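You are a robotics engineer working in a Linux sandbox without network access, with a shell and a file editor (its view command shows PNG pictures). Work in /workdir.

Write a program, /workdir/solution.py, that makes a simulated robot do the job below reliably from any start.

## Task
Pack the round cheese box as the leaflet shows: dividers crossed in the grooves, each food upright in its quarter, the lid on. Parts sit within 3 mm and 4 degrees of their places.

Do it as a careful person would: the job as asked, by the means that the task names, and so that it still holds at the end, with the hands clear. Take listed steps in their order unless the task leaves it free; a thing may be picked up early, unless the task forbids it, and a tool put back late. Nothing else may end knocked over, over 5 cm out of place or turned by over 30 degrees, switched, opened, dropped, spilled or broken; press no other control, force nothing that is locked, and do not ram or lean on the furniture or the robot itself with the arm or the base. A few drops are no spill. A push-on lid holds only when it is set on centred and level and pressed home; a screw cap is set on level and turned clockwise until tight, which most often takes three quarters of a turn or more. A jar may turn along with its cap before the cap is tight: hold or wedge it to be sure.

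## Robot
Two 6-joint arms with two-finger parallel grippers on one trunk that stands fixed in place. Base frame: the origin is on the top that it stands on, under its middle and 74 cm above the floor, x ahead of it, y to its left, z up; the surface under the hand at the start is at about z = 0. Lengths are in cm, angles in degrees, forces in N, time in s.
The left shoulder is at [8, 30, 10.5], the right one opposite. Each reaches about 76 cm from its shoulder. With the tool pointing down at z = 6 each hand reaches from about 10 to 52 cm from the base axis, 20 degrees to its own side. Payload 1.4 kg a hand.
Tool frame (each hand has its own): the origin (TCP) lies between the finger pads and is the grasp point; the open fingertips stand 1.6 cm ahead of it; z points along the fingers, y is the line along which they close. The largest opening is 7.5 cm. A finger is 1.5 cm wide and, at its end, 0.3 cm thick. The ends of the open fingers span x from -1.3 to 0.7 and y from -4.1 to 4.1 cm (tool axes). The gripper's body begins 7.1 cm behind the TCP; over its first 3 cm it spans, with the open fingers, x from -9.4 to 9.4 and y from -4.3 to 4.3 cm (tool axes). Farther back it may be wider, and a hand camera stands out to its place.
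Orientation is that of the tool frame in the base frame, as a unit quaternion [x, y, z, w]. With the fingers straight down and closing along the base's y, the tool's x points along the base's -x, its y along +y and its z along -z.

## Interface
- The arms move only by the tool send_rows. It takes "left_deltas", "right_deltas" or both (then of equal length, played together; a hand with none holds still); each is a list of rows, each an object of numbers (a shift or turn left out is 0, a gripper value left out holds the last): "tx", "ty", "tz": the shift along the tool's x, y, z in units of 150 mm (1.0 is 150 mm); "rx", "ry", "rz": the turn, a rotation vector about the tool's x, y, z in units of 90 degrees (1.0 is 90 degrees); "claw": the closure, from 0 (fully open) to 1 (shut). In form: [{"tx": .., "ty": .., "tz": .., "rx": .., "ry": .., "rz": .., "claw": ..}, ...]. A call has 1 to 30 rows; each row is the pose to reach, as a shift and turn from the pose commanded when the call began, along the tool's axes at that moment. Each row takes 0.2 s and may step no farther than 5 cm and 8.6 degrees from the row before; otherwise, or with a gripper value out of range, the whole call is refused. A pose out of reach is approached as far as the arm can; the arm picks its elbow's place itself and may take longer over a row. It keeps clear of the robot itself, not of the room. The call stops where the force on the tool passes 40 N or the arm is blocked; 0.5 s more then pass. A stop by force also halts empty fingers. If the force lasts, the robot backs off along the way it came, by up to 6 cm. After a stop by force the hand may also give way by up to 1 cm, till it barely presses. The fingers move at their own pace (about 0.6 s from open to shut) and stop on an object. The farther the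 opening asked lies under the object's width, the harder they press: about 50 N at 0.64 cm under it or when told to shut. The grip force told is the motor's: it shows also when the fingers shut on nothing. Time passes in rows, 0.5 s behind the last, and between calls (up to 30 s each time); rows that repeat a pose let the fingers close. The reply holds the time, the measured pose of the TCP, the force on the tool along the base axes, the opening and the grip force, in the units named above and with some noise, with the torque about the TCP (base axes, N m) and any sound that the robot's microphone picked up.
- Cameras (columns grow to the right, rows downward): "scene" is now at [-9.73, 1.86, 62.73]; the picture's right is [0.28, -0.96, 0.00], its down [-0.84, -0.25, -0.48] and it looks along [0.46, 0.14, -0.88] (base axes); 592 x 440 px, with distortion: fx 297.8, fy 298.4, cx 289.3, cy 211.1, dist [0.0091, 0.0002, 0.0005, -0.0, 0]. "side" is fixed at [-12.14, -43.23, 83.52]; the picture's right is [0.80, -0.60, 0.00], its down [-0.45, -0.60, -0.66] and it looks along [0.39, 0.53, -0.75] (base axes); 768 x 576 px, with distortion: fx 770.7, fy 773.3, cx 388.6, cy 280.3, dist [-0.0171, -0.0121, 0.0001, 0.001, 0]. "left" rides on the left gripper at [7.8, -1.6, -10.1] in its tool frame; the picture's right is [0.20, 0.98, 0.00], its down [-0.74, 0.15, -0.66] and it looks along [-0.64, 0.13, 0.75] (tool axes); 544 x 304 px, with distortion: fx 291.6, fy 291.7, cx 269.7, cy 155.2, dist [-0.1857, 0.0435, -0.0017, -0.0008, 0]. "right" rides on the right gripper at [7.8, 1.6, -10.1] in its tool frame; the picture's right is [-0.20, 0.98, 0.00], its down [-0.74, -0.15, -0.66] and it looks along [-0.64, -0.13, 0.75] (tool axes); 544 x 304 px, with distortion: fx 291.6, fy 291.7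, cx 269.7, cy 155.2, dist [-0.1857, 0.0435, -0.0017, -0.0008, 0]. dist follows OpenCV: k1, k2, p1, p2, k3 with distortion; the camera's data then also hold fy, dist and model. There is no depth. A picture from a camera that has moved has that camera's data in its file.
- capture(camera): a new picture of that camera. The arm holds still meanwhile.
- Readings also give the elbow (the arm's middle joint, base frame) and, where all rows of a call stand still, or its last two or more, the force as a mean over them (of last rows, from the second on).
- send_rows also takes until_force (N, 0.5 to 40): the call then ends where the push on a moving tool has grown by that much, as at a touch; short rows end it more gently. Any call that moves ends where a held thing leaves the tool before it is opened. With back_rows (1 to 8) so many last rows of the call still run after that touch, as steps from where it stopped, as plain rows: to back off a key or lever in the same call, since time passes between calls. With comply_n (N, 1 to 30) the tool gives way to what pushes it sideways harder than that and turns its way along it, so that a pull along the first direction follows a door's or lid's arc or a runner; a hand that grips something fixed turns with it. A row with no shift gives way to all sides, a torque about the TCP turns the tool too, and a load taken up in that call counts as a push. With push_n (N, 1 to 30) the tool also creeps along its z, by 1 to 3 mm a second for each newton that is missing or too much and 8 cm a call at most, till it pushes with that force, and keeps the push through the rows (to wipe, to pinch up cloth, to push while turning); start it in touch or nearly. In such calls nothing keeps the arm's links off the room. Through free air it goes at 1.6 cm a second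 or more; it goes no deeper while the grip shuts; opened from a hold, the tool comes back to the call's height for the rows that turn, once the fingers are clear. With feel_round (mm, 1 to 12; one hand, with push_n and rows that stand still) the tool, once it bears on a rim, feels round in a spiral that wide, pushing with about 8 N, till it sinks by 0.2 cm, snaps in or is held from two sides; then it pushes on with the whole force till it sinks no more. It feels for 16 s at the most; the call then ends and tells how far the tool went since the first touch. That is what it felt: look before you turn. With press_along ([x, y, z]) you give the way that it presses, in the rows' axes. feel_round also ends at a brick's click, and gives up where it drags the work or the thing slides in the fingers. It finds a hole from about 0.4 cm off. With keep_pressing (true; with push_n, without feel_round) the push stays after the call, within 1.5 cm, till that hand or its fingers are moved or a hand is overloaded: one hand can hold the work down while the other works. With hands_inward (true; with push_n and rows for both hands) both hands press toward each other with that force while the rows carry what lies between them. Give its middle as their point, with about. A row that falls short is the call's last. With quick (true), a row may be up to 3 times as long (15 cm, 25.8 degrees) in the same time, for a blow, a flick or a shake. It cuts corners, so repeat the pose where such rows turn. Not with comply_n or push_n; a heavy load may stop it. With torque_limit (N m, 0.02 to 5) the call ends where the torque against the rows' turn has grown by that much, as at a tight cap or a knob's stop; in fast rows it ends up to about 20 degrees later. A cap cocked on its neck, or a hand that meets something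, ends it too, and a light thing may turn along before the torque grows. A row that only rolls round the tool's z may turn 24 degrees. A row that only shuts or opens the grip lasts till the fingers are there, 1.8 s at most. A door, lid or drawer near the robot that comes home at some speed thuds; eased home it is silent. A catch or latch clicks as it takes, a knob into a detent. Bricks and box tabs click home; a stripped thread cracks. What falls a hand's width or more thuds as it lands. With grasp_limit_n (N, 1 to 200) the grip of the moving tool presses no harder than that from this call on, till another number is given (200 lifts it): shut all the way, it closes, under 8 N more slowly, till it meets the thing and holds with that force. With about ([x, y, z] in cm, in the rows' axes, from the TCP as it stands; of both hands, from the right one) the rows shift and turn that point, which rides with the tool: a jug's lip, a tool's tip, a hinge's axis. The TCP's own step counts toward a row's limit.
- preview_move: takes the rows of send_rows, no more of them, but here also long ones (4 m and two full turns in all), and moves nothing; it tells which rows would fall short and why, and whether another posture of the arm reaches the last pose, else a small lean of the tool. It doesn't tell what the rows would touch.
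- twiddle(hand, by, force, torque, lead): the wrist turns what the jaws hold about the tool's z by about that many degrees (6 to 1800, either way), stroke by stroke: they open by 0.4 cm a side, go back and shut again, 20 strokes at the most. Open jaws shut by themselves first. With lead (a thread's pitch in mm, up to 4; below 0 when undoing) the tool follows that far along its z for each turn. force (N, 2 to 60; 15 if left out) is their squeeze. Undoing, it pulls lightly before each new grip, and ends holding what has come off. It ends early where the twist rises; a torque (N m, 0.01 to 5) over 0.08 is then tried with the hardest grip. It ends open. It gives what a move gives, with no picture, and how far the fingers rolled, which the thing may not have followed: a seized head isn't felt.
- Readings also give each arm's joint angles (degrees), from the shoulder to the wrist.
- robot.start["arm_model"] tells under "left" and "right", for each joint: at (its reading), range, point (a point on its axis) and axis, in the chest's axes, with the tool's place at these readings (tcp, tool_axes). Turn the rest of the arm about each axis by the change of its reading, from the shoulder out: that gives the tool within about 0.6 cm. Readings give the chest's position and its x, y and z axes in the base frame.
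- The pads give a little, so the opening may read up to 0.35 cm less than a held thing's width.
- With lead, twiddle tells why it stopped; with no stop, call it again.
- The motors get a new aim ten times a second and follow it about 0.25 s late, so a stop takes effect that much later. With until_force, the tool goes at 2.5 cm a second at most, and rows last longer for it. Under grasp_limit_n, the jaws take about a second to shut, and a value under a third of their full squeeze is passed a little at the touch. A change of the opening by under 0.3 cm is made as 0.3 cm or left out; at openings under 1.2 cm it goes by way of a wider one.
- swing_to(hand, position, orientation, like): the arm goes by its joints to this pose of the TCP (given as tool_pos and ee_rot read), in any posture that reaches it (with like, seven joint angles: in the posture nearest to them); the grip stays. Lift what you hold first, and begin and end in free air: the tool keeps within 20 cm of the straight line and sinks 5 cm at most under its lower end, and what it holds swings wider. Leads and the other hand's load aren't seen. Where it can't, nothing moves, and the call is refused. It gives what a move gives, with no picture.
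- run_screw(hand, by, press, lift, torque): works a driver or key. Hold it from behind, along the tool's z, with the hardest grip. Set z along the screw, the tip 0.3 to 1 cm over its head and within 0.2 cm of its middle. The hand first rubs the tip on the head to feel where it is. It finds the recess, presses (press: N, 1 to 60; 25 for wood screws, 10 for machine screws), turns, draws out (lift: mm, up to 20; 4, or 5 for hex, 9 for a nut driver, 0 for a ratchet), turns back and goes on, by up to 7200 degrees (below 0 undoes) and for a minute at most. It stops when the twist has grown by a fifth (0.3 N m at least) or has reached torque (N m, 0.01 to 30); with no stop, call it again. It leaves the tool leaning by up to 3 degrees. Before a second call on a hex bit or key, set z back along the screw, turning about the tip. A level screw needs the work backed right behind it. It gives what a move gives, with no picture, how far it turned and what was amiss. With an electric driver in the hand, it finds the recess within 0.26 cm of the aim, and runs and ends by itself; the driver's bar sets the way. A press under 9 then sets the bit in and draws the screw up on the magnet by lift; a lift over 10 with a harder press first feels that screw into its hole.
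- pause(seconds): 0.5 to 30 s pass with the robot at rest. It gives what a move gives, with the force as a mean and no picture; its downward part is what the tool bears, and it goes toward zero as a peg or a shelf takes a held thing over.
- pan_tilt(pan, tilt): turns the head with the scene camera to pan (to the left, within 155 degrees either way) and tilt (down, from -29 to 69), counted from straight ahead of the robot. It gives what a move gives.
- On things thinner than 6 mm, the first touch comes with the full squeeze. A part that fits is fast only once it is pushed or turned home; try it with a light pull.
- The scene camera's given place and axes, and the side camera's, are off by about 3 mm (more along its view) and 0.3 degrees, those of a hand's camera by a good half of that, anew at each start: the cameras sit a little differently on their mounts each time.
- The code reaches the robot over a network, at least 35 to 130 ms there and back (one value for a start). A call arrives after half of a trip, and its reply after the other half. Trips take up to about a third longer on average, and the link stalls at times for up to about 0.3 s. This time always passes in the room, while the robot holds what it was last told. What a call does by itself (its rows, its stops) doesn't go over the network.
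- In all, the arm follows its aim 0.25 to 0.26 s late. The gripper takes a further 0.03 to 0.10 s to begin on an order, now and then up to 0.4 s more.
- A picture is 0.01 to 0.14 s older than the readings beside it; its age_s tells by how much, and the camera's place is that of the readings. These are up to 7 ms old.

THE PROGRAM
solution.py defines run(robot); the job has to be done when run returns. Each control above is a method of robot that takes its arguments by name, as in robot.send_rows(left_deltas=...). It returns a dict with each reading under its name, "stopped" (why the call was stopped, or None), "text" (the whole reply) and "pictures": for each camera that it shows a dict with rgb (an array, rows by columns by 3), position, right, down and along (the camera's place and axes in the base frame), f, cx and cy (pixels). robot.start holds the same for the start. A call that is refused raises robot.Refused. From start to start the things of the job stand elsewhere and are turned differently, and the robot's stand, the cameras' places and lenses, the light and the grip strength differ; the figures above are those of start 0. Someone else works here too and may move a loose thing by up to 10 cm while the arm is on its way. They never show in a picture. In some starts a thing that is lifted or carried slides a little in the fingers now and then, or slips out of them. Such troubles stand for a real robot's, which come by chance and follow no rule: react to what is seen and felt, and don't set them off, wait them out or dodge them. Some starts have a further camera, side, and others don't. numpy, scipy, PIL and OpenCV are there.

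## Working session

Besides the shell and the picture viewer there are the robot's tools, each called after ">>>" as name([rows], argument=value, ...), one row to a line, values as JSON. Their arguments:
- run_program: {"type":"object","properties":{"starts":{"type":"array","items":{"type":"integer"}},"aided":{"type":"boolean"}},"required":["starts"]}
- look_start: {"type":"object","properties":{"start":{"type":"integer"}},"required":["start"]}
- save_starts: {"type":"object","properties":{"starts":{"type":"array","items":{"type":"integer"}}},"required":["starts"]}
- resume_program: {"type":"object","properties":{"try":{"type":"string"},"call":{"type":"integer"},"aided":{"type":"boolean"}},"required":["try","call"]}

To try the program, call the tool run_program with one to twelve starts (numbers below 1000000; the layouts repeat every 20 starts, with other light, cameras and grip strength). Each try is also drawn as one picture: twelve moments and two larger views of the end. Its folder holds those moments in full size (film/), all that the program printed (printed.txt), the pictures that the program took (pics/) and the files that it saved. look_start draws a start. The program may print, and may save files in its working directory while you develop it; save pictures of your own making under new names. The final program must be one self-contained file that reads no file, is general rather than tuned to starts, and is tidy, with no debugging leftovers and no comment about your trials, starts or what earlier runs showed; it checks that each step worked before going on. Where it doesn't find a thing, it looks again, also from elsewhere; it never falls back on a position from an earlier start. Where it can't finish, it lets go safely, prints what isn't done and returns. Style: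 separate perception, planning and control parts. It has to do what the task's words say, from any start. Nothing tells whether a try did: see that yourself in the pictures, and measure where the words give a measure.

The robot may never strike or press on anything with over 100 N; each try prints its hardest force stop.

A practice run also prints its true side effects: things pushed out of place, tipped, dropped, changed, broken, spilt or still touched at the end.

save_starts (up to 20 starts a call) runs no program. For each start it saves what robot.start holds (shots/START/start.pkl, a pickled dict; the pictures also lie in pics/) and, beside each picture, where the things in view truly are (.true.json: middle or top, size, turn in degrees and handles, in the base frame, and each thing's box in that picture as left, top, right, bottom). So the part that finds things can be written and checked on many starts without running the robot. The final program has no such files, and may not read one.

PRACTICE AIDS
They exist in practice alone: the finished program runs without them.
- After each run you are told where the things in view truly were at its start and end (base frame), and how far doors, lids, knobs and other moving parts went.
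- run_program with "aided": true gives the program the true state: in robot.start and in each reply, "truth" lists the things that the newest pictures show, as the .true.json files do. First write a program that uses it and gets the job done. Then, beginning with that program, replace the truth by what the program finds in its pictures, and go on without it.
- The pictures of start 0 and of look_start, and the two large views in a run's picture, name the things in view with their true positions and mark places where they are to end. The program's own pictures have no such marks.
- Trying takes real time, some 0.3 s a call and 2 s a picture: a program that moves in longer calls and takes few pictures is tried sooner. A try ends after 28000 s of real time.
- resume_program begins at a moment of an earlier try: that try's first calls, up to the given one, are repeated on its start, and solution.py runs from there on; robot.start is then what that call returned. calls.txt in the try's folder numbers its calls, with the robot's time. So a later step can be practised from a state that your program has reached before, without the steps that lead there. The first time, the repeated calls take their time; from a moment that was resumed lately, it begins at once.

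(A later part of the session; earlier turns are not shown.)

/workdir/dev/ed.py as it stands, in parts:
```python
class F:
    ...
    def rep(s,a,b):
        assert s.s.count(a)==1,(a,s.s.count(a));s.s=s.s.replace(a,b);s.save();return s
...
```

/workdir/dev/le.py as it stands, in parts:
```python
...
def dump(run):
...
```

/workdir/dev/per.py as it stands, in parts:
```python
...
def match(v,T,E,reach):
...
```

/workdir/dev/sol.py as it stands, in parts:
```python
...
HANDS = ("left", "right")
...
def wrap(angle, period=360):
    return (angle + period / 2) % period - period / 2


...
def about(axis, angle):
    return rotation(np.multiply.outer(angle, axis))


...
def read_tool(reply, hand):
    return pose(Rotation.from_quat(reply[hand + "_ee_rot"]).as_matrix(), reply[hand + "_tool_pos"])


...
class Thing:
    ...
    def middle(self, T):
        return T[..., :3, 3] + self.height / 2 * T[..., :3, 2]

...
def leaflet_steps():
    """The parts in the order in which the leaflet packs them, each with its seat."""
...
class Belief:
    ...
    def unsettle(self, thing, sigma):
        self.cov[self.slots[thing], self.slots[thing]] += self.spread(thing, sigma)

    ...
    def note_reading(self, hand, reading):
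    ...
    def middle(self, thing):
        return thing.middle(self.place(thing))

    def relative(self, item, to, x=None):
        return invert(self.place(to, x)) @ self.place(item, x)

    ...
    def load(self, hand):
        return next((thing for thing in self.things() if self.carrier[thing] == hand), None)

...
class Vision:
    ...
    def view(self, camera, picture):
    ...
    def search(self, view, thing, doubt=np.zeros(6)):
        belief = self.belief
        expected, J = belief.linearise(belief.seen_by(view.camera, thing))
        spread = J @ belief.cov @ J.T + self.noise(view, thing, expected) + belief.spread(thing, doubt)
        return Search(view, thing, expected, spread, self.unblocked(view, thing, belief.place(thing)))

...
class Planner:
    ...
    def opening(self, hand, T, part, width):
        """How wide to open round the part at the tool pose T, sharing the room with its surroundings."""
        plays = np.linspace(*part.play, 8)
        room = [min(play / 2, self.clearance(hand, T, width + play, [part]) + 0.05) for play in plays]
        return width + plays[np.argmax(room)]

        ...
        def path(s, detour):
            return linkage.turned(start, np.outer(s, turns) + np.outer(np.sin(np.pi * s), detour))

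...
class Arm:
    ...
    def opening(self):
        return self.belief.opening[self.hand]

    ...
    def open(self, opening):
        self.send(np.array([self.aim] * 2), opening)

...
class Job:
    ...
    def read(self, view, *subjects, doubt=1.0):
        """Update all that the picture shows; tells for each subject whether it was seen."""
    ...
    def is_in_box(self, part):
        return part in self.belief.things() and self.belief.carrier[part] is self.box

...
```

View /workdir/dev/z.png

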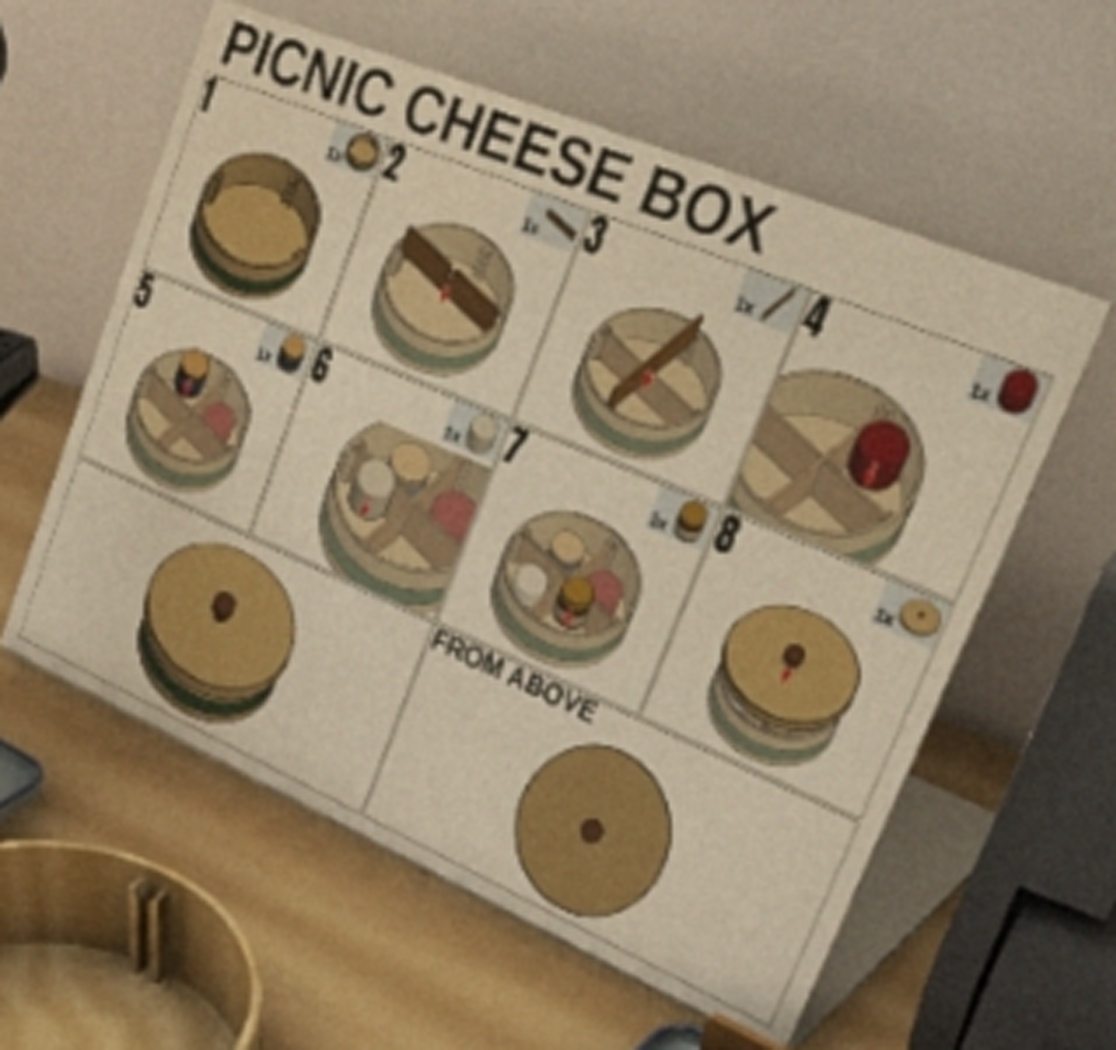

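```bash
cd /workdir; ls runs | awk -F_ '{print $1}' | uniq -c | tail -22 | tr '\n' ' '; echo; for d in runs/0{12,18,2?,3?}_*; do if [ -f $d/printed.txt ]; then n=$(grep -c "left the tool\|slipped out" $d/printed.txt); [ $n -gt 0 ] && echo "$d $n $(grep -c Setback $d/printed.txt)"; fi; done | tr '\n' ';'; echo; head -5 runs/037_start260/calls.txt | cut -c1-300; grep -n "left the tool" runs/037_start260/calls.txt | cut -c1-300; cat dev/harness.py | head -120
```

```text
      8 016       6 017      12 018       6 019       6 020       8 021       6 022      12 023      12 024       1 025      10 026       8 027      12 028      10 029      10 030      12 031       2 032      12 033       1 034       1 035      12 036      10 037 
runs/012_start42 1 5;runs/012_start43 1 14;runs/018_start123 1 1;runs/018_start125 1 1;runs/020_start102 3 4;runs/020_start104 1 14;runs/020_start105 2 14;runs/020_start108 2 3;runs/020_start109 1 14;runs/020_start110 2 2;runs/021_start104 2 2;runs/021_start105 2 2;runs/021_start108 3 3;runs/021_start109 2 2;runs/021_start111 1 14;runs/021_start112 2 14;runs/021_start116 2 2;runs/021_start117 2 14;runs/022_start107 1 14;runs/022_start111 2 3;runs/022_start112 2 14;runs/022_start117 4 14;runs/022_start118 2 2;runs/022_start119 2 2;runs/023_start151 1 1;runs/024_start174 2 3;runs/024_start179 1 14;runs/024_start180 1 1;runs/027_start170 3 3;runs/027_start171 3 4;runs/027_start172 3 4;runs/027_start173 3 3;runs/027_start175 3 3;runs/027_start177 3 3;runs/027_start178 3 14;runs/027_start179 3 3;runs/028_start186 2 2;runs/028_start189 2 2;runs/028_start193 1 1;runs/030_start215 1 1;runs/030_start216 1 1;runs/030_start218 2 2;runs/031_start225 1 5;runs/031_start227 1 1;runs/033_start234 2 11;runs/036_start253 1 1;runs/037_start260 2 3;
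1 2.4 s send_rows
2 4.8 s send_rows
3 8.8 s send_rows
4 12.8 s send_rows
5 15.6 s send_rows
# ---------------- dev harness (not part of the final program)
import pickle, time, traceback, functools
TN={'box':'round cheese box','divider with its notch up':'notched divider A','divider with its notch down':'notched divider B','cheddar':'waxed cheddar truckle','crackers':'cracker stack','goat cheese':'herb goat cheese','jar':'fig chutney jar','lid':'round box lid','leaflet':'picnic cheese box leaflet'}
def _sn(t): return {'divider with its notch up':'A','divider with its notch down':'B','goat cheese':'goat'}.get(t.name,t.name)
def _v(a,d=2): return '['+' '.join('%.*f'%(d,x) for x in a)+']'
def _T(T):
    return _v(T[:3,3])+'y%.1f p%.1f r%.1f'%tool_angles(T)
class _Dev:
    f=None;log=[];job=None;npic=0;im=None;truth={};depth=0;t=0;ncall=0
def _L(*a):
    print(' '*_Dev.depth+' '.join(map(str,a)),file=_Dev.f,flush=True)
class _Robot:
    def __init__(s,r):
        s.r=r;s.start=r.start;s.Refused=r.Refused;_Dev.log.append(('start',{},r.start));s.note(r.start)
    def note(s,o):
        _Dev.t=o.get('time',_Dev.t)
        if o.get('truth'):
            for x in o['truth']['things'] if isinstance(o['truth'],dict) else o['truth']:
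                n=x['name']
                if n=='notched divider': n+=' A' if x['tilt']<90 else ' B'
                _Dev.truth[n]=x
    def __getattr__(s,n):
        f=getattr(s.r,n)
        def g(**k):
            _Dev.ncall+=1
            try: o=f(**k)
            except s.Refused as e:
                _L('REFUSED',n,e);raise
            _Dev.log.append((n,k,o));s.note(o)
            if n=='send_rows':
                h='left' if 'left_deltas' in k else 'right';rows=k[h+'_deltas']
                extra=[l for l in o['text'].split('\n') if any(w in l for w in ('sound','heard','reach','short','thud','click'))]
                _L('#%d t%.0f'%(_Dev.ncall,o['time']),h[0],len(rows),'rows',{a:b for a,b in k.items() if 'deltas' not in a} or '',rows[0].get('claw',''),'rd',_T(read_tool(o,h)),'F',_v(o[h+'_wrist_force'],0),'w',o[h+'_grip_width'],o[h+'_finger_force'],o['stopped'] or '',extra or '')
            return o
        return g
def _flush():
    if _Dev.im is not None: cv2.imwrite('v%03d.jpg'%_Dev.npic,_Dev.im,[1,92]);_Dev.im=None
def _wrap(cls,name,after=None):
    f=getattr(cls,name)
    @functools.wraps(f)
    def g(s,*a,**k):
        _L('>',name,*[_sn(x) if isinstance(x,Thing) else x if isinstance(x,(str,float,int)) else _T(x) if getattr(x,'shape',0)==(4,4) else '%s %s'%(x.hand,_T(x.grip)) if isinstance(x,Grasp) else '' for x in a])
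        _Dev.depth+=1
        try: r=f(s,*a,**k)
        except Setback as e:
            if not hasattr(e,'told'): e.told=1;_L('SETBACK',e)
            raise
        finally: _Dev.depth-=1
        if after: after(s,r,*a)
        return r
    setattr(cls,name,g)
_view=Vision.view
def _view2(s,c,p):
    _flush();_Dev.npic+=1;v=_view(s,c,p);im=p['rgb'][...,::-1].copy();im[v.free==0]=im[v.free==0]//4*3
    _Dev.im=cv2.resize(im,None,fx=1.5,fy=1.5,interpolation=cv2.INTER_CUBIC);_L('PIC',_Dev.npic,c,'#%d'%_Dev.ncall);return v
Vision.view=_view2
_run=Search.run
def _run2(s,*a):
    _Dev.fit=(s,_run(s,*a));return _Dev.fit[1]
Search.run=_run2
def _true(t):
    x=_Dev.truth.get(TN[t.name])
    return x and (np.array(x['centre']),x['yaw'],x['tilt'])
def _rel(t):
    j=_Dev.job;B=j.belief
    if j.box not in B.carrier or t is j.leaflet or t not in B.carrier: return ''
    T=B.relative(t,j.box) if t is not j.box else B.place(t);c=apply(T,Z[None]*t.height/2)[0];s='est %s tilt%.1f'%(_v(c),tilt_of(T))+(' yaw%.1f'%heading(T[:,0]) if t.symmetry or t is j.box else '')
    a,b=_true(t),_true(j.box)
    if a and b:
        if t is j.box: s+=' TRUE %s yaw%s'%(_v(a[0],1),a[1])
        else: s+=' err %s tilt%s'%(_v(c-(a[0]-b[0]*(1,1,0))@B.place(j.box)[:3,:3]),a[2])
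    return s
_obs=Vision.observe
def _obs2(s,view,thing,doubt=np.zeros(6)):
    _Dev.fit=(None,None);r=_obs(s,view,thing,doubt);se,f=_Dev.fit
    if f is not None:
        e=se.model(f.pose)[0];q=view.project(f.pose,e[:,:3]);q=q[view.shows(q)]
        for a in q: cv2.circle(_Dev.im,tuple(np.round((a+.5)*1.5-.5).astype(int)),0 if r else 1,(0,255,0) if r else (0,0,255),-1)
        off=untwist(invert(se.expected)@f.pose)
        if doubt.any() or not r: _L('  obs',_sn(thing),'ok' if r else 'FAIL','n%d q%.2f c%.2f'%(f.edges_seen,f.edges_found,f.colour),'off',_v(off[:3]),_v(off[3:],1),_rel(thing))
    elif doubt.any(): _L('  obs',_sn(thing),'out of view')
    return r
Vision.observe=_obs2
def _found(name,k):
    f=getattr(Vision,name)
    def g(s,*a):
        r=f(s,*a);thing=a[1];view=a[0]
        if r:
            e=s.search(view,thing);q=view.project(e.expected,e.model(e.expected)[0][:,:3])
            for a in q[view.shows(q)]: cv2.circle(_Dev.im,tuple(np.round((a+.5)*1.5-.5).astype(int)),0,(255,0,255),-1)
        _L('  '+name.upper(),_sn(thing),r and _v(s.belief.middle(thing))+_v(s.belief.place(thing)[:3,2]),r and _rel(thing));return r
    setattr(Vision,name,g)
_found('discover',0);_found('adopt',0)
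_lo=Vision.locate
def _lo2(s,views,part,spots):
    T=_lo(s,views,part,spots)
    _L('  LOCATE',_sn(part),T is not None and _v(part.middle(T))+_v(T[:3,2])+' %.2f'%s.agreement(views,part,T,np.eye(4),.04));return T
Vision.locate=_lo2
_rt=Planner.route
def _rt2(s,hand,a,b,step):
    t0=time.process_time();T=_rt(s,hand,a,b,step);sh=s.shortfall(hand,np.concatenate([a[None],T]))
    if sh>.15 or time.process_time()-t0>.4: _L('ROUTE short %.2f cpu %.1f'%(sh,time.process_time()-t0))
    return T
Planner.route=_rt2
for _n in ('travel','slide','open','close','push','back_off'): _wrap(Arm,_n)
_wrap(Arm,'settle',lambda s,r,T,*a:_L('  settled',_v(s.pose[:3,3]-T[:3,3]),_v(untwist(invert(T)@s.pose)[3:],1)))
for _n in [n for n in vars(Job) if callable(getattr(Job,n)) and n not in ('__init__','look','expect','middle','tool_over','goal','misfit','run','is_packed','rest','face','missing','stands_loose','fits','seat','turn_for','vantages','check_hold','lift','is_in_box','transfer','holder','is_held_well','lid_is_on','find','next_part','leeway','read','way_in')]:
    _wrap(Job,_n,(lambda s,r,p,*a:(_L('PACKED',_sn(p),_v(s.misfit(p)),_rel(p)),_Dev.sum.append('%s %.2f/%.2f/%.1f'%(_sn(p)[:2],*s.misfit(p))))) if _n=='pack' else None)
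def run(robot):
    _Dev.f=open('dev.txt','w');_Dev.log=[];_Dev.sum=[];_Dev.joint=[];_Dev.npic=_Dev.ncall=_Dev.depth=0;_Dev.truth={};t0=time.process_time()
    try:
        _Dev.job=Job(_Robot(robot));_Dev.job.run()
    except Exception:
        _L(traceback.format_exc());print(traceback.format_exc()[-120:])
    finally:
        _flush();B=_Dev.job.belief
        for k in B.slots:
            if isinstance(k,tuple): _L(k,_v(B.value(k,None)))
        print(' '.join(_Dev.sum),'t%.0f cpu%.0f pics%d calls%d'%(_Dev.t,time.process_time()-t0,_Dev.npic,_Dev.ncall))
        pickle.dump(_Dev.log,open('log.pkl','wb'))
```

```bash
cd /workdir; python - <<'E'
import glob,re
for d in sorted(glob.glob('runs/0[1-3][0-9]_*/dev.txt')):
    run=int(d[5:8])
    if run in (13,16,17,19,20,21,22,26,27): continue
    L=open(d).read().split('\n')
    for i,l in enumerate(L):
        if 'left the tool' in l and '#' in l or 'slipped out' in l:
            ops=[x.strip() for x in L[max(0,i-60):i] if x.strip().startswith('>')]
            big=[o for o in ops if not re.match(r'> (slide|settle|open|close|travel|push)',o)]
            m=re.search(r'(\d+) rows.*rd (\[.*?\])',l); r=re.search(r'row (\d+)',l)
            print(d[5:-8],big[-1][:28] if big else '', '|',ops[-1][:8],m and m.groups(),r and r.group(1))
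E
```

```text
011_start25 > pick jar right [-1.08 0.00 | > slide  ('8', '[31.32 -9.89 11.77]') 8
012_start42 > survey | > travel ('30', '[24.44 60.00 13.99]') 6
012_start43 > pick lid left [-0.55 0.00  | > slide  ('8', '[32.70 34.53 10.22]') 7
014_start60 > take A left [-3.28 0.00 3. | > open 1 None None
014_start60 > take crackers left [-1.08  | > open 5 None None
014_start60 > take goat left [-1.08 0.00 | > open 5 None None
014_start60 > take lid left [-0.41 0.00  | > open 3 None None
014_start63 > take B right [-3.40 0.00 3 | > open 1 None None
014_start63 > take goat right [-1.20 0.0 | > open 5 None None
014_start63 > take jar right [-0.95 0.00 | > open 4 None None
014_start63 > take lid left [-0.55 0.00  | > open 3 None None
014_start67 > take A left [2.19 0.00 3.8 | > open 1 None None
015_start61 > take B right [-3.75 0.00 3 | > open 1 None None
015_start61 > take cheddar right [-0.80  | > open 5 None None
015_start61 > take crackers left [0.25 0 | > open 5 None None
015_start62 > take A right [-3.15 0.00 3 | > open 1 None None
015_start64 > take B left [-4.00 0.00 3. | > open 1 None None
015_start65 > take A right [-3.40 0.00 3 | > open 1 None None
015_start66 > take A right [1.92 0.00 3. | > open 1 None None
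015_start66 > take cheddar left [-1.20 0 | > open 5 None None
015_start66 > take crackers left [0.39 0 | > open 5 None None
015_start66 > carry lid [31.11 10.07 4.4 | > travel ('18', '[34.15 22.97 11.07]') 9
015_start67 > take A left [2.19 0.00 3.8 | > open 1 None None
015_start67 > take goat left [-0.95 0.00 | > open 5 None None
015_start67 > take jar left [-0.95 0.00  | > open 4 None None
015_start67 > take lid left [-0.55 0.00  | > open 3 None None
018_start123 > take jar right [-0.95 0.00 | > slide  ('10', '[31.80 -12.61 12.50]') 9
018_start125 > take cheddar right [-1.08  | > slide  ('10', '[23.31 -20.41 12.11]') 8
023_start151 > take jar right [-0.95 0.00 | > slide  ('10', '[26.38 -6.38 12.97]') 9
024_start174 > take crackers left [0.39 0 | > slide  ('10', '[21.49 -5.71 12.34]') 9
024_start174 > take lid left [-0.55 0.00  | > slide  ('10', '[27.67 39.53 9.22]') 6
024_start179 > take goat left [-0.95 0.00 | > slide  ('10', '[27.61 2.27 12.08]') 9
024_start180 > take jar right [-0.95 0.00 | > slide  ('10', '[27.43 -7.00 12.15]') 8
028_start186 > check_room | > slide  ('10', '[23.22 -21.54 11.92]') 10
028_start186 > check_room | > slide  ('10', '[32.48 34.37 12.22]') 9
028_start189 > check_room | > slide  ('10', '[31.44 -22.40 10.84]') 8
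028_start189 > check_room | > slide  ('10', '[33.38 34.76 9.83]') 7
028_start193 > check_room | > slide  ('10', '[20.88 -11.99 10.36]') 8
031_start225 > check_room | > slide  ('10', '[32.69 36.25 10.20]') 7
031_start227 > check_room | > slide  ('10', '[26.28 3.18 11.82]') 10
033_start234 > check_room | > slide  ('10', '[29.68 -14.70 10.52]') 7
033_start234 > carry jar [25.29 11.98 0.4 | > travel ('14', '[25.21 9.53 13.35]') 11
036_start253 > check_room | > slide  ('10', '[23.68 46.16 10.65]') 7
```

```bash
cd /workdir; for s in 244 250 251 254; do echo == $s; awk '/> pack_food goat/,/> pack_food jar/' runs/036_start$s/dev.txt | grep -E "obs goat|> (take|place_food|stand|inspect|set_aside|pass_on)|PACKED|settled" | cut -c1-190 | head -32; done | cut -c1-175 | head -75
```

```text
== 244
    > take goat left [-0.80 0.00 3.67]y0.0 p30.0 r0.0  4.851835701542293
       obs goat ok n56 q0.77 c0.71 off [-0.04 -0.06 0.12] [0.0 -0.4 0.0] est [33.32 3.20 2.20] tilt0.1 err [-0.06 0.23 -0.04] tilt0
       obs goat ok n70 q0.68 c0.69 off [0.09 0.04 0.07] [-0.1 0.0 0.0] est [33.32 3.20 2.20] tilt0.1 err [-0.06 0.24 -0.04] tilt0
       settled [-0.05 0.06 -0.24] [0.0 0.3 0.1]
       settled [0.01 0.05 0.15] [-0.2 -0.1 -0.1]
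     obs goat ok n48 q0.80 c0.58 off [0.08 -0.02 0.02] [-0.3 0.3 -0.0] est [33.08 3.08 9.89] tilt0.4 err [-0.00 0.25 0.05] tilt1
   > place_food goat [0.00 0.00 0.00]y-135.0 p0.0 r180.0
       obs goat ok n48 q0.82 c0.66 off [0.00 -0.00 0.01] [-0.3 0.3 0.0] est [-3.34 -3.34 10.15] tilt0.1 err [-0.08 -0.14 0.06] tilt1
      settled [-0.11 0.06 -0.02] [0.1 0.2 -0.0]
      obs goat ok n49 q0.76 c0.65 off [-0.05 -0.01 0.03] [-0.2 0.8 0.0] est [-3.19 -3.43 7.65] tilt0.2 err [0.06 -0.11 0.06] tilt1
      settled [-0.01 -0.02 -0.07] [0.1 0.1 -0.0]
    > stand goat box 0.5
      obs goat ok n34 q0.85 c0.93 off [0.03 0.04 -0.03] [-0.1 0.0 0.0] est [-3.27 -3.22 2.29] tilt0.0 err [0.01 -0.01 -0.00] tilt0
  PACKED goat [0.04 0.00 0.01] est [-3.27 -3.22 2.29] tilt0.0 err [0.01 -0.01 -0.00] tilt0
  > inspect
     obs goat ok n52 q0.90 c0.73 off [-0.16 0.23 -0.12] [-0.3 -0.1 -0.0] est [-3.34 -3.22 2.30] tilt0.0 err [0.02 -0.10 0.01] tilt0
     obs goat ok n56 q0.82 c0.68 off [-0.07 0.11 -0.12] [-0.2 0.1 0.0] est [-3.39 -3.23 2.30] tilt0.0 err [-0.04 -0.11 0.01] tilt0
     obs goat ok n56 q0.80 c0.73 off [-0.01 0.06 -0.10] [0.0 -0.0 -0.0] est [-3.41 -3.22 2.30] tilt0.0 err [-0.06 -0.09 0.00] tilt0
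    > take goat left [-0.95 0.00 3.78]y0.0 p20.0 r0.0  4.709498551677729
       obs goat ok n45 q0.84 c0.84 off [0.07 0.04 -0.09] [-0.1 0.2 0.0] est [-3.41 -3.21 2.29] tilt0.0 err [-0.06 -0.09 -0.00] tilt0
       obs goat ok n37 q0.84 c0.75 off [0.07 0.01 -0.05] [-0.1 0.1 -0.0] est [-3.41 -3.20 2.30] tilt0.0 err [-0.06 -0.08 -0.00] tilt0
       settled [0.07 -0.03 0.04] [-0.1 -0.2 -0.1]
       settled [-0.03 0.05 0.01] [0.2 0.3 0.2]
     obs goat ok n48 q0.85 c0.64 off [0.00 0.01 0.03] [-0.3 0.1 0.0] est [-3.40 -3.36 10.10] tilt0.3 err [-0.05 -0.14 0.00] tilt0
   > place_food goat [0.00 0.00 0.00]y-135.0 p0.0 r180.0
       obs goat ok n47 q0.87 c0.64 off [-0.02 0.01 0.02] [0.1 0.3 0.0] est [-3.33 -3.33 10.11] tilt0.3 err [0.02 -0.11 0.01] tilt0
      settled [-0.09 -0.03 -0.05] [0.1 0.1 -0.1]
      obs goat ok n48 q0.79 c0.63 off [-0.02 -0.00 0.02] [-0.4 0.6 0.0] est [-3.21 -3.38 7.64] tilt0.2 err [-0.02 -0.03 0.05] tilt0
      settled [-0.04 0.03 -0.06] [-0.0 0.2 0.2]
    > stand goat box 0.5
      obs goat ok n46 q0.72 c0.82 off [0.02 0.08 -0.04] [-0.1 0.0 0.0] est [-3.33 -3.25 2.29] tilt0.0 err [-0.02 -0.08 -0.00] tilt0
  PACKED goat [0.08 0.00 0.01] est [-3.33 -3.25 2.29] tilt0.0 err [-0.02 -0.08 -0.00] tilt0
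== 250
    > take goat right [-1.08 0.00 3.73]y0.0 p25.0 r0.0  4.852946945682935
       obs goat ok n60 q0.77 c0.65 off [0.04 -0.01 0.04] [0.1 -0.1 0.0] est [30.13 -10.84 2.17] tilt0.1 err [-0.18 -0.17 -0.04] tilt0
       obs goat ok n70 q0.75 c0.61 off [0.01 -0.02 0.06] [0.1 -0.1 0.0] est [30.13 -10.84 2.18] tilt0.1 err [-0.18 -0.17 -0.04] tilt0
       settled [0.06 0.09 -0.12] [-0.1 0.2 -0.1]
       settled [0.02 0.02 -0.01] [0.0 -0.1 -0.1]
     obs goat ok n48 q0.81 c0.58 off [0.08 -0.02 0.01] [-0.3 -2.7 -0.0] est [30.02 -10.93 10.08] tilt0.1 err [-0.08 -0.01 -0.03] tilt0
   > place_food goat [0.00 0.00 0.00]y-7.5 p0.0 r180.0
       obs goat ok n51 q0.79 c0.72 off [0.08 -0.00 -0.56] [0.4 -2.1 -0.0] est [-2.99 -3.36 9.55] tilt0.5 err [-0.20 0.06 -0.04] tilt0
      settled [0.06 -0.02 0.13] [0.1 -0.1 0.1]
      obs goat ok n50 q0.78 c0.72 off [-0.04 -0.00 0.01] [0.3 -0.9 -0.0] est [-3.18 -3.27 7.82] tilt0.5 err [-0.23 -0.02 -0.07] tilt1
      settled [0.02 -0.01 0.03] [0.1 0.2 -0.0]
    > stand goat box 0.5
      obs goat ok n46 q0.72 c0.84 off [-0.09 0.04 -0.10] [0.0 0.1 0.0] est [-3.19 -3.27 2.29] tilt0.0 err [-0.26 -0.04 0.00] tilt0
  PACKED goat [0.06 -0.00 0.01] est [-3.19 -3.27 2.29] tilt0.0 err [-0.26 -0.04 0.00] tilt0
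  > inspect
     obs goat ok n65 q0.80 c0.65 off [-0.11 -0.00 -0.04] [0.2 0.2 0.0] est [-3.12 -3.29 2.29] tilt0.0 err [-0.19 -0.05 0.00] tilt0
     obs goat ok n35 q0.89 c0.72 off [-0.08 -0.04 -0.14] [-0.0 0.0 0.0] est [-3.10 -3.29 2.30] tilt0.0 err [-0.17 -0.05 0.01] tilt0
     obs goat ok n56 q0.79 c0.70 off [-0.06 0.04 -0.13] [0.0 -0.0 -0.0] est [-3.10 -3.29 2.29] tilt0.0 err [-0.16 -0.05 0.01] tilt0
    > take goat left [-1.08 0.00 3.73]y0.0 p25.0 r0.0  4.697750136159811
       obs goat ok n45 q0.93 c0.89 off [0.09 -0.01 -0.05] [0.0 0.1 -0.0] est [-3.09 -3.29 2.30] tilt0.0 err [-0.15 -0.05 0.01] tilt0
       obs goat ok n33 q0.82 c0.82 off [0.03 0.01 -0.00] [-0.0 -0.1 0.0] est [-3.09 -3.28 2.30] tilt0.0 err [-0.15 -0.05 0.01] tilt0
       settled [-0.04 0.01 -0.04] [0.1 -0.0 -0.1]
       settled [0.06 -0.11 0.11] [0.1 -0.3 -0.1]
     obs goat ok n48 q0.75 c0.68 off [0.15 0.04 0.03] [0.1 -2.2 0.0] est [-3.17 -3.34 9.97] tilt0.4 err [-0.09 -0.03 -0.02] tilt1
   > place_food goat [0.00 0.00 0.00]y-135.0 p0.0 r180.0
       obs goat ok n48 q0.81 c0.71 off [0.05 0.02 0.01] [-0.2 -1.2 0.0] est [-3.23 -3.26 10.10] tilt0.1 err [-0.06 0.02 0.01] tilt1
      settled [-0.08 0.03 0.03] [-0.1 0.1 0.1]
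      obs goat ok n48 q0.77 c0.73 off [0.03 0.02 -0.00] [-0.2 -0.3 0.0] est [-3.36 -3.32 7.69] tilt0.1 err [-0.06 0.00 -0.00] tilt1
      settled [-0.04 0.01 0.01] [-0.2 0.3 -0.1]
    > stand goat box 0.5
      obs goat ok n44 q0.85 c0.90 off [0.04 -0.00 -0.06] [-0.0 0.1 -0.0] est [-3.27 -3.29 2.29] tilt0.0 err [-0.08 0.06 0.00] tilt0
  PACKED goat [0.04 0.00 0.01] est [-3.27 -3.29 2.29] tilt0.0 err [-0.08 0.06 0.00] tilt0
== 251
    > take goat right [-1.20 0.00 3.67]y0.0 p30.0 r0.0  4.847590592350042
       obs goat ok n58 q0.63 c0.67 off [-0.04 -0.20 0.11] [-0.1 -0.1 0.0] est [33.31 2.39 2.12] tilt0.1 err [-0.03 0.33 -0.03] tilt0
       obs goat ok n69 q0.77 c0.66 off [-0.14 -0.06 0.17] [0.0 0.0 0.0] est [33.31 2.39 2.13] tilt0.1 err [-0.03 0.32 -0.02] tilt0
       settled [-0.16 0.07 -0.08] [-0.1 -0.0 -0.6]
       settled [0.02 -0.01 0.05] [-0.0 -0.1 -0.2]
     obs goat ok n48 q0.78 c0.61 off [0.06 -0.01 0.09] [-0.5 -2.8 -0.0] est [33.19 2.14 10.06] tilt0.3 err [-0.08 0.39 0.01] tilt1
   > place_food goat [0.00 0.00 0.00]y-7.5 p0.0 r180.0
       obs goat ok n50 q0.81 c0.81 off [-0.16 0.04 -0.31] [0.2 -1.9 0.0] est [-3.12 -3.55 9.66] tilt0.7 err [-0.16 0.06 0.07] tilt1
```

```bash
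cd /workdir; cat dev/replay.py; cat dev/rp.py; python - <<'E'
import glob,re,numpy as np,collections
S=collections.defaultdict(list)
seat={'cheddar':(1,1),'crackers':(-1,1),'goat':(-1,-1),'jar':(1,-1)}
for d in sorted(glob.glob('runs/03[136]_*/dev.txt')):
    L=open(d).read().split('\n'); cur=None
    for i,l in enumerate(L):
        m=re.search(r'PACKED (\w+) .*est \[(.*?)\].*err \[(.*?)\]',l)
        if m and m.group(1) in seat:
            f=m.group(1);e0=np.array(m.group(2).split(),float)[:2];r0=np.array(m.group(3).split(),float)[:2]
            last=None
            for k in L[i+2:i+120]:
                if re.match(r' {0,3}> (pack|pick|confirm)',k) or 'SETBACK' in k: break
                mm=re.search(r'obs %s ok.*est \[(.*?)\].*err \[(.*?)\]'%f,k)
                if mm: last=[np.array(mm.group(j).split(),float)[:2] for j in (1,2)]
            if last: S[f].append((d[5:17],e0-3.25*np.array(seat[f]),r0,last[0]-3.25*np.array(seat[f]),last[1]))
for f,v in S.items():
    e0,r0,e1,r1=[np.array([x[k] for x in v]) for k in (1,2,3,4)]
    t=e1-r1;n=np.linalg.norm
    print(f,len(v),'true off mean',t.mean(0).round(3),'sd',t.std(0).round(3),'max %.2f'%n(t,axis=1).max(),'| err after inspect mean',r1.mean(0).round(3),'sd',r1.std(0).round(3),'max %.2f'%n(r1,axis=1).max(),'| replaced',(n(e1,axis=1)>.15).sum())
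    for x,tt in zip(v,t):
        if n(tt)>.2: print('   ',x[0],'true',tt.round(2),'est',x[3].round(2),'%.2f'%n(x[3]))
E
```

```text
"replay(run, upto, hook): re-run the run's own solution on its log; returns (module namespace, job)"
import pickle,os,numpy as np
class Stop(BaseException): pass
def replay(run,upto,hook=None,src=None):
    log=pickle.load(open(f'/workdir/runs/{run}/log.pkl','rb'))
    ns={};code=open(src or f'/workdir/runs/{run}/solution.py').read().split('# ---------------- dev harness')[0];exec(code,ns)
    class R:
        start=log[0][2];i=0
        class Refused(Exception): pass
        def __getattr__(s,n):
            def g(**k):
                if hook: hook(R.i,ns,job,log)
                if R.i>=upto or R.i+1>=len(log): raise Stop
                R.i+=1;assert log[R.i][0]==n,(R.i,n,log[R.i][0]);return log[R.i][2]
            return g
    job=ns['Job'](R())
    try: job.run()
    except Stop: pass
    return ns,job,log
"state(run, call): job (with the CURRENT code's classes) just before that call, and the log"
import pickle,os,numpy as np,sol
class Stop(BaseException): pass
def _raw(run,upto):
    log=pickle.load(open(f'/workdir/runs/{run}/log.pkl','rb'))
    src=open(f'/workdir/runs/{run}/solution.py').read();code=src.split('# ---------------- dev harness')[0]
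    ns={'_L':lambda *a:0,'_sn':lambda t:t.name,'_v':lambda *a:'','_Dev':type('D',(),{'log':log})};exec(code,ns)
    if "open('log.pkl','wb'))" in src: exec(src.split("open('log.pkl','wb'))")[1],ns)
    class R:
        start=log[0][2];i=0
        class Refused(Exception): pass
        def __getattr__(s,n):
            def g(**k):
                if R.i+1>=upto or R.i+1>=len(log): raise Stop
                R.i+=1;assert log[R.i][0]==n,(R.i,n,log[R.i][0]);return log[R.i][2]
            return g
    ns['print']=lambda *a:0
    job=ns['_Dev'].job=ns['Job'](R())
    try: job.run()
    except Stop: pass
    return job,log
def state(run,call):
    fn=f'/tmp/st_{run}_{call}.pkl'
    if not os.path.exists(fn):
        job,log=_raw(run,call)
        for o in [job,job.belief,job.vision,job.planner,job.box,job.leaflet,*job.parts,*job.arms.values(),*job.belief.linkages.values(),*getattr(job.belief,"trays",[]),*getattr(job.belief,"racks",[])]:
            o.__class__=getattr(sol,type(o).__name__)
            if hasattr(o,'robot'): o.robot=None
        pickle.dump((job,log[call][2]),open(fn,'wb'))
    job,o=pickle.load(open(fn,'rb'))
    for old,new in zip(job.parts,sol.leaflet_steps()): vars(old).update(vars(new))
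    return job,o
def draw(view,B,V,thing,rgb,name=None,im=None):
    import cv2
    im=cv2.resize(rgb[...,::-1],None,fx=1.5,fy=1.5,interpolation=cv2.INTER_CUBIC) if im is None else im
    e=V.search(view,thing);q=view.project(e.expected,e.model(e.expected)[0][:,:3])
    for a in q[view.shows(q)]: cv2.circle(im,tuple(np.round((a+.5)*1.5-.5).astype(int)),1,(255,0,255),-1)
    if name: cv2.imwrite(name,im)
    return im
cheddar 38 true off mean [-0.039 -0.003] sd [0.095 0.107] max 0.43 | err after inspect mean [ 0.008 -0.028] sd [0.098 0.082] max 0.51 | replaced 4
    031_start223 true [-0.33  0.2 ] est [-0.04 -0.12] 0.13
    031_start225 true [-0.32  0.29] est [ 0.08 -0.03] 0.09
    031_start230 true [-0.02  0.26] est [-0.11  0.26] 0.28
    033_start238 true [-0.07 -0.19] est [-0.11 -0.15] 0.19
    033_start243 true [-0.   0.2] est [-0.04  0.12] 0.13
    036_start249 true [ 0.02 -0.22] est [-0.07 -0.16] 0.17
crackers 37 true off mean [ 0.012 -0.03 ] sd [0.105 0.115] max 0.45 | err after inspect mean [0.008 0.014] sd [0.087 0.091] max 0.38 | replaced 2
    031_start220 true [-0.23  0.02] est [-0.15  0.  ] 0.15
    031_start223 true [-0.19 -0.41] est [ 0.07 -0.16] 0.17
    031_start223 true [-0.09 -0.29] est [ 0.12 -0.03] 0.12
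    031_start225 true [-0.23 -0.36] est [ 0.04 -0.09] 0.10
    036_start247 true [0.16 0.13] est [0.05 0.02] 0.05
goat 45 true off mean [0.01  0.013] sd [0.14  0.093] max 0.42 | err after inspect mean [-0.04  -0.014] sd [0.071 0.075] max 0.38 | replaced 13
    031_start223 true [ 0.41 -0.1 ] est [0.09 0.11] 0.14
    031_start224 true [-0.09  0.19] est [-0.15  0.08] 0.17
    031_start224 true [-0.17  0.17] est [-0.21  0.08] 0.22
    031_start225 true [ 0.25 -0.25] est [0.04 0.01] 0.04
    033_start234 true [-0.21  0.03] est [-0.15  0.02] 0.15
    036_start247 true [0.07 0.2 ] est [0.   0.05] 0.05
    036_start250 true [0.31 0.01] est [ 0.15 -0.04] 0.16
    036_start251 true [ 0.25 -0.05] est [ 0.16 -0.02] 0.16
    036_start253 true [-0.25  0.16] est [-0.35  0.11] 0.37
    036_start254 true [-0.22  0.13] est [-0.15  0.02] 0.15
jar 36 true off mean [-0.026  0.013] sd [0.088 0.094] max 0.36 | err after inspect mean [ 0.001 -0.002] sd [0.069 0.072] max 0.36 | replaced 1
    031_start223 true [0.19 0.3 ] est [-0.04  0.02] 0.04
    031_start225 true [0.23 0.24] est [0.06 0.05] 0.08
    033_start234 true [-0.24 -0.14] est [-0.23 -0.12] 0.26
```

```bash
cd /workdir/dev; nproc; free -g | head -2; cat > ib_make.py <<'E'
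"snapshots before each inspect of harness runs: belief, the pictures of the inspection and of the placing, truth"
import pickle,os,sys,glob,copy,numpy as np,sol
from multiprocessing import Pool
class Stop(BaseException): pass
def make(run):
    log=pickle.load(open(f'/workdir/runs/{run}/log.pkl','rb'))
    code=open(f'/workdir/runs/{run}/solution.py').read().split('# ---------------- dev harness')[0]
    ns={'print':lambda *a:0};exec(code,ns);out=[]
    class R:
        start=log[0][2];i=0
        class Refused(Exception): pass
        def __getattr__(s,n):
            def g(**k):
                if R.i+1>=len(log): raise Stop
                R.i+=1;assert log[R.i][0]==n,(R.i,n,log[R.i][0]);return log[R.i][2]
            return g
    def snap(job):
        objs=[job,job.belief,job.vision,job.planner,job.box,job.leaflet,*job.parts,*job.arms.values(),*job.belief.linkages.values(),*job.belief.trays,*job.belief.racks]
        old=[(o,o.__class__,getattr(o,'robot',None)) for o in objs]
        for o in objs:
            o.__class__=getattr(sol,type(o).__name__)
            if hasattr(o,'robot'): o.robot=None
        s=pickle.dumps(job)
        for o,c,r in old:
            o.__class__=c
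            if r is not None: o.robot=r
        return s
    J=ns['Job']
    for name in ('inspect','place_food'):
        def w(f,name):
            def g(s,*a):
                sn=snap(s);i0=R.i;f(s,*a);out.append((name,a and a[0].name,sn,log[i0+1:R.i+1]))
            return g
        setattr(J,name,w(getattr(J,name),name))
    try: J(R()).run()
    except Stop: pass
    except AssertionError as e: print(run,'diverged',e)
    pickle.dump(out,open(f'/tmp/ib_{run}.pkl','wb'));return run,len(out)
if __name__=='__main__':
    runs=[os.path.basename(d) for p in sys.argv[1:] for d in sorted(glob.glob(f'/workdir/runs/{p}_*'))]
    with Pool(4) as p: print(p.map(make,runs,1))
E
cmp sol.py ../solution_v64_final.py; export OMP_NUM_THREADS=1 OPENBLAS_NUM_THREADS=1; time python ib_make.py 036 033 031
```

```text
2
               total        used        free      shared  buff/cache   available
Mem:               3           0           3           0           0           3
Still running in the background as job /tmp/bash_jobs.1000/0d103421f3bd (pid 17218).
```

```bash
ls -la /tmp/ib_* | wc -l; cat /workdir/dev/ed.py; cat /workdir/dev/build.py; free -m | head -2
```

```text
11
class F:
    def __init__(s,n):
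        import glob
        s.p=glob.glob(f'/workdir/src/p{n}*.py')[0] if isinstance(n,int) else n;s.s=open(s.p).read()
    def rep(s,a,b):
        assert s.s.count(a)==1,(a,s.s.count(a));s.s=s.s.replace(a,b);s.save();return s
    def between(s,a,b,new):
        assert s.s.count(a)==1,(a,s.s.count(a))
        i=s.s.index(a);j=s.s.index(b,i+1) if b else len(s.s);s.s=s.s[:i]+new+s.s[j:];s.save();return s
    def save(s): open(s.p,'w').write(s.s)
import glob,sys
src=''.join(open(f).read() for f in sorted(glob.glob('/workdir/src/p*.py'))).rstrip()+'\n'
open('/workdir/dev/sol.py','w').write(src)
if len(sys.argv)>1:
    if sys.argv[1]!='final':
        for f in sys.argv[1:]: src+='\n\n'+open(f'/workdir/dev/{f}.py').read()
    open('/workdir/solution.py','w').write(src)
               total        used        free      shared  buff/cache   available
Mem:            3984        1609        1823          13         829        2375
```

```bash
cd /workdir/dev; cat > ib.py <<'E'
"inspection bench: python ib.py variant..."
import pickle,glob,sys,collections,numpy as np,sol
from sol import *
TN={'cheddar':'waxed cheddar truckle','crackers':'cracker stack','goat cheese':'herb goat cheese','jar':'fig chutney jar'}
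def truth(entries):
    T={}
    for n,k,o in entries:
        t=o.get('truth') or []
        for x in t['things'] if isinstance(t,dict) else t: T[x['name']]=x
    return T
def true_rel(T,name):
    b=T['round cheese box'];yaw=wrap(b['yaw']+90,90)-90
    return ((np.array(T[TN[name]]['centre'])-b['centre'])@about(Z,yaw))[:2]
def feed(job,entries):
    for n,k,o in entries:
        if n=='send_rows':
            for h in HANDS: job.belief.note_reading(h,read_tool(o,h));job.belief.opening[h]=o[h+'_grip_width']
        else: yield job.vision.view(k['camera'],o['pictures'][k['camera']])
def load(sn):
    job=pickle.loads(sn)
    for old,new in zip(job.parts,sol.leaflet_steps()): vars(old).update(vars(new))
    return job
def cases(kind='inspect'):
    for f in sorted(glob.glob('/tmp/ib_0*.pkl')):
        if '223' in f or '225' in f: continue
        for name,a,sn,e in pickle.load(open(f,'rb')):
            if name==kind: yield f[8:-4],a,sn,e
def run(variant):
    S=collections.defaultdict(list)
    for r,a,sn,e in cases():
        job=load(sn);foods=[f for f in job.foods if job.is_in_box(f)];T=truth(e);f=foods[-1]
        if variant=='loose':
            for g in foods: job.belief.unsettle(g,np.array([.3,.3,0,0,0,0]))
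        if variant!='before':
            for v in feed(job,e): job.read(v,job.box,*foods)
        est=job.belief.relative(f,job.box)[:2,3];S[f.name].append((r,est-f.seat[:2,3],true_rel(T,f.name)-f.seat[:2,3]))
    for f,v in S.items():
        e,t=[np.array([x[k] for x in v]) for k in (1,2)];d=e-t
        print(variant,f,len(v),'err mean',d.mean(0).round(3),'sd',d.std(0).round(3),'rms %.3f max %.2f'%(np.sqrt((d**2).sum(1).mean()),np.linalg.norm(d,axis=1).max()),'true rms %.3f'%np.sqrt((t**2).sum(1).mean()),'slope %.2f'%((e*t).sum()/(t*t).sum()),'est>.15:',(np.linalg.norm(e,axis=1)>.15).sum(),flush=True)
    pickle.dump(dict(S),open(f'/tmp/ibres_{variant}.pkl','wb'))
if __name__=='__main__':
    for v in sys.argv[1:]: run(v)
E
echo ok
```

```text
ok
```

```bash
cat /tmp/bash_jobs.1000/0d103421f3bd/stdout | cut -c1-1200; cd /workdir/dev; export OMP_NUM_THREADS=1 OPENBLAS_NUM_THREADS=1; (python ib.py before now > /tmp/o1 2>&1 &) ; time python ib.py loose; sleep 20; cat /tmp/o1
```

```text
2
               total        used        free      shared  buff/cache   available
Mem:               3           0           3           0           0           3
[('036_start244', 10), ('036_start245', 8), ('036_start246', 8), ('036_start247', 8), ('036_start248', 8), ('036_start249', 10), ('036_start250', 10), ('036_start251', 10), ('036_start252', 8), ('036_start253', 12), ('036_start254', 10), ('036_start256', 10), ('033_start232', 10), ('033_start233', 8), ('033_start234', 10), ('033_start235', 8), ('033_start236', 0), ('033_start237', 8), ('033_start238', 10), ('033_start239', 8), ('033_start240', 8), ('033_start241', 8), ('033_start242', 8), ('033_start243', 10), ('031_start220', 8), ('031_start221', 8), ('031_start222', 8), ('031_start223', 10), ('031_start224', 12), ('031_start225',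 8), ('031_start226', 8), ('031_start227', 8), ('031_start228', 8), ('031_start229', 8), ('031_start230', 10), ('031_start231', 8)]
before cheddar 36 err mean [-0.026 -0.001] sd [0.06  0.051] rms 0.083 max 0.15 true rms 0.120 slope 0.59 est>.15: 3
before crackers 34 err mean [-0.012 -0.022] sd [0.067 0.056] rms 0.091 max 0.17 true rms 0.122 slope 0.38 est>.15: 1
before goat cheese 43 err mean [-0.027 -0.017] sd [0.087 0.055] rms 0.108 max 0.25 true rms 0.150 slope 0.49 est>.15: 4
before jar 34 err mean [-0.009  0.028] sd [0.056 0.047] rms 0.078 max 0.16 true rms 0.103 slope 0.58 est>.15: 1
Traceback (most recent call last):
  File "/workdir/dev/ib.py", line 42, in <module>
    for v in sys.argv[1:]: run(v)
                           ~~~^^^
  File "/workdir/dev/ib.py", line 35, in run
    for v in feed(job,e): job.read(v,job.box,*foods)
                          ~~~~~~~~^^^^^^^^^^^^^^^^^^
  File "/workdir/dev/sol.py", line 1879, in read
    seen[thing] = self.vision.observe(view, thing, self.leeway(thing) * doubt * (thing in subjects))
                  ~~~~~~~~~~~~~~~~~~~^^^^^^^^^^^^^^^^^^^^^^^^^^^^^^^^^^^^^^^^^^^^^^^^^^^^^^^^^^^^^^^
  File "/workdir/dev/sol.py", line 1249, in observe
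    view.pose, belief.seen_at[thing] = belief.camera(view.camera), belief.middle(thing)
               ^^^^^^^^^^^^^^
AttributeError: 'Belief' object has no attribute 'seen_at'. Did you mean: 'seen_by'?Traceback (most recent call last):
  File "/workdir/dev/ib.py", line 42, in <module>
    for v in sys.argv[1:]: run(v)
                           ~~~^^^
  File "/workdir/dev/ib.py", line 35, in run
    for v in feed(job,e): job.read(v,job.box,*foods)
                          ~~~~~~~~^^^^^^^^^^^^^^^^^^
  File "/workdir/dev/sol.py", line 1879, in read
    seen[thing] = self.vision.observe(view, thing, self.leeway(thing) * doubt * (thing in subjects))
                  ~~~~~~~~~~~~~~~~~~~^^^^^^^^^^^^^^^^^^^^^^^^^^^^^^^^^^^^^^^^^^^^^^^^^^^^^^^^^^^^^^^
  File "/workdir/dev/sol.py", line 1249, in observe
    view.pose, belief.seen_at[thing] = belief.camera(view.camera), belief.middle(thing)
               ^^^^^^^^^^^^^^
AttributeError: 'Belief' object has no attribute 'seen_at'. Did you mean: 'seen_by'?

real	0m0.801s
user	0m0.600s
sys	0m0.087s
```

```bash
cd /workdir/dev; python - <<'E'
from ed import F
F('ib.py').rep("    return job\ndef cases","    vars(job.belief).setdefault('seen_at',{});vars(job.belief).setdefault('lost_along',{});vars(job).setdefault('box_place',job.belief.middle(job.box))\n    return job\ndef cases")
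E
export OMP_NUM_THREADS=1 OPENBLAS_NUM_THREADS=1; (python ib.py now > /tmp/o1 2>&1 &) ; time python ib.py loose; sleep 10; cat /tmp/o1
```

```text
loose cheddar 36 err mean [-0.004 -0.018] sd [0.068 0.047] rms 0.084 max 0.13 true rms 0.120 slope 0.69 est>.15: 4
loose crackers 34 err mean [-0.015 -0.01 ] sd [0.057 0.058] rms 0.083 max 0.16 true rms 0.122 slope 0.46 est>.15: 2
loose goat cheese 43 err mean [-0.029 -0.033] sd [0.049 0.052] rms 0.084 max 0.18 true rms 0.150 slope 0.77 est>.15: 15
loose jar 34 err mean [ 0.025 -0.001] sd [0.054 0.05 ] rms 0.078 max 0.17 true rms 0.103 slope 0.57 est>.15: 1
now cheddar 36 err mean [-0.011 -0.013] sd [0.06  0.045] rms 0.077 max 0.13 true rms 0.120 slope 0.66 est>.15: 3
now crackers 34 err mean [-0.016 -0.013] sd [0.059 0.057] rms 0.084 max 0.16 true rms 0.122 slope 0.44 est>.15: 1
now goat cheese 43 err mean [-0.027 -0.032] sd [0.047 0.053] rms 0.083 max 0.16 true rms 0.150 slope 0.70 est>.15: 13
now jar 34 err mean [0.013 0.006] sd [0.05  0.048] rms 0.071 max 0.16 true rms 0.103 slope 0.60 est>.15: 1
real	5m41.927s
user	5m37.472s
sys	0m0.222s
```

```bash
cd /workdir; for r in 012 018 023 024 028 029 030 031 033 036 037; do for d in runs/${r}_*; do grep -h "Setback" $d/printed.txt | grep -v "left the tool" | cut -c10-70 | uniq -c | sed "s|^ *|${d:5} |"; done; done | cut -c1-100
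```

```text
012_start42 4 the box is not where it was expected
012_start43 1 the divider with its notch down did not go home
012_start43 12 there is no clear route for the left hand
012_start44 3 the box is not where it was expected
012_start46 14 the box is not where it was expected
012_start53 1 the box is not where it was expected
018_start121 8 the right hand was stopped: out of reach
018_start121 2 the divider with its notch down did not go into its grooves
018_start121 1 the right hand was stopped: out of reach
018_start121 1 the divider with its notch down did not go into its grooves
018_start121 2 the divider with its notch down can't be brought to its place
018_start131 1 the jar is not where it was expected
023_start156 14 the divider with its notch down did not go into its grooves
024_start172 3 the divider with its notch up is not home
024_start174 1 the goat cheese is not where it was expected
024_start177 1 the fingers did not get hold of the goat cheese
024_start179 1 the goat cheese is not where it seemed to be
024_start179 1 no hand could get at the goat cheese
024_start179 1 the goat cheese is not where it seemed to be
024_start179 3 the goat cheese is not where it was expected
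024_start179 4 the goat cheese is not where it seemed to be
024_start179 2 the goat cheese is not where it was expected
024_start179 1 the goat cheese is not where it seemed to be
028_start190 1 the goat cheese has been moved
030_start212 1 the jar has been moved
030_start214 1 the jar has been moved
031_start223 1 the divider with its notch down did not go into its grooves
031_start225 4 the goat cheese has been moved
031_start231 1 the box is not where it was expected
033_start234 9 the jar is not where it seemed to be
033_start235 1 the jar has been moved
033_start236 14 the left hand was stopped: out of reach
033_start237 1 the box has been moved
036_start256 1 the goat cheese is not where it was expected
037_start260 1 the box has been moved
037_start265 1 the box has been moved
037_start266 1 the jar has been moved
```

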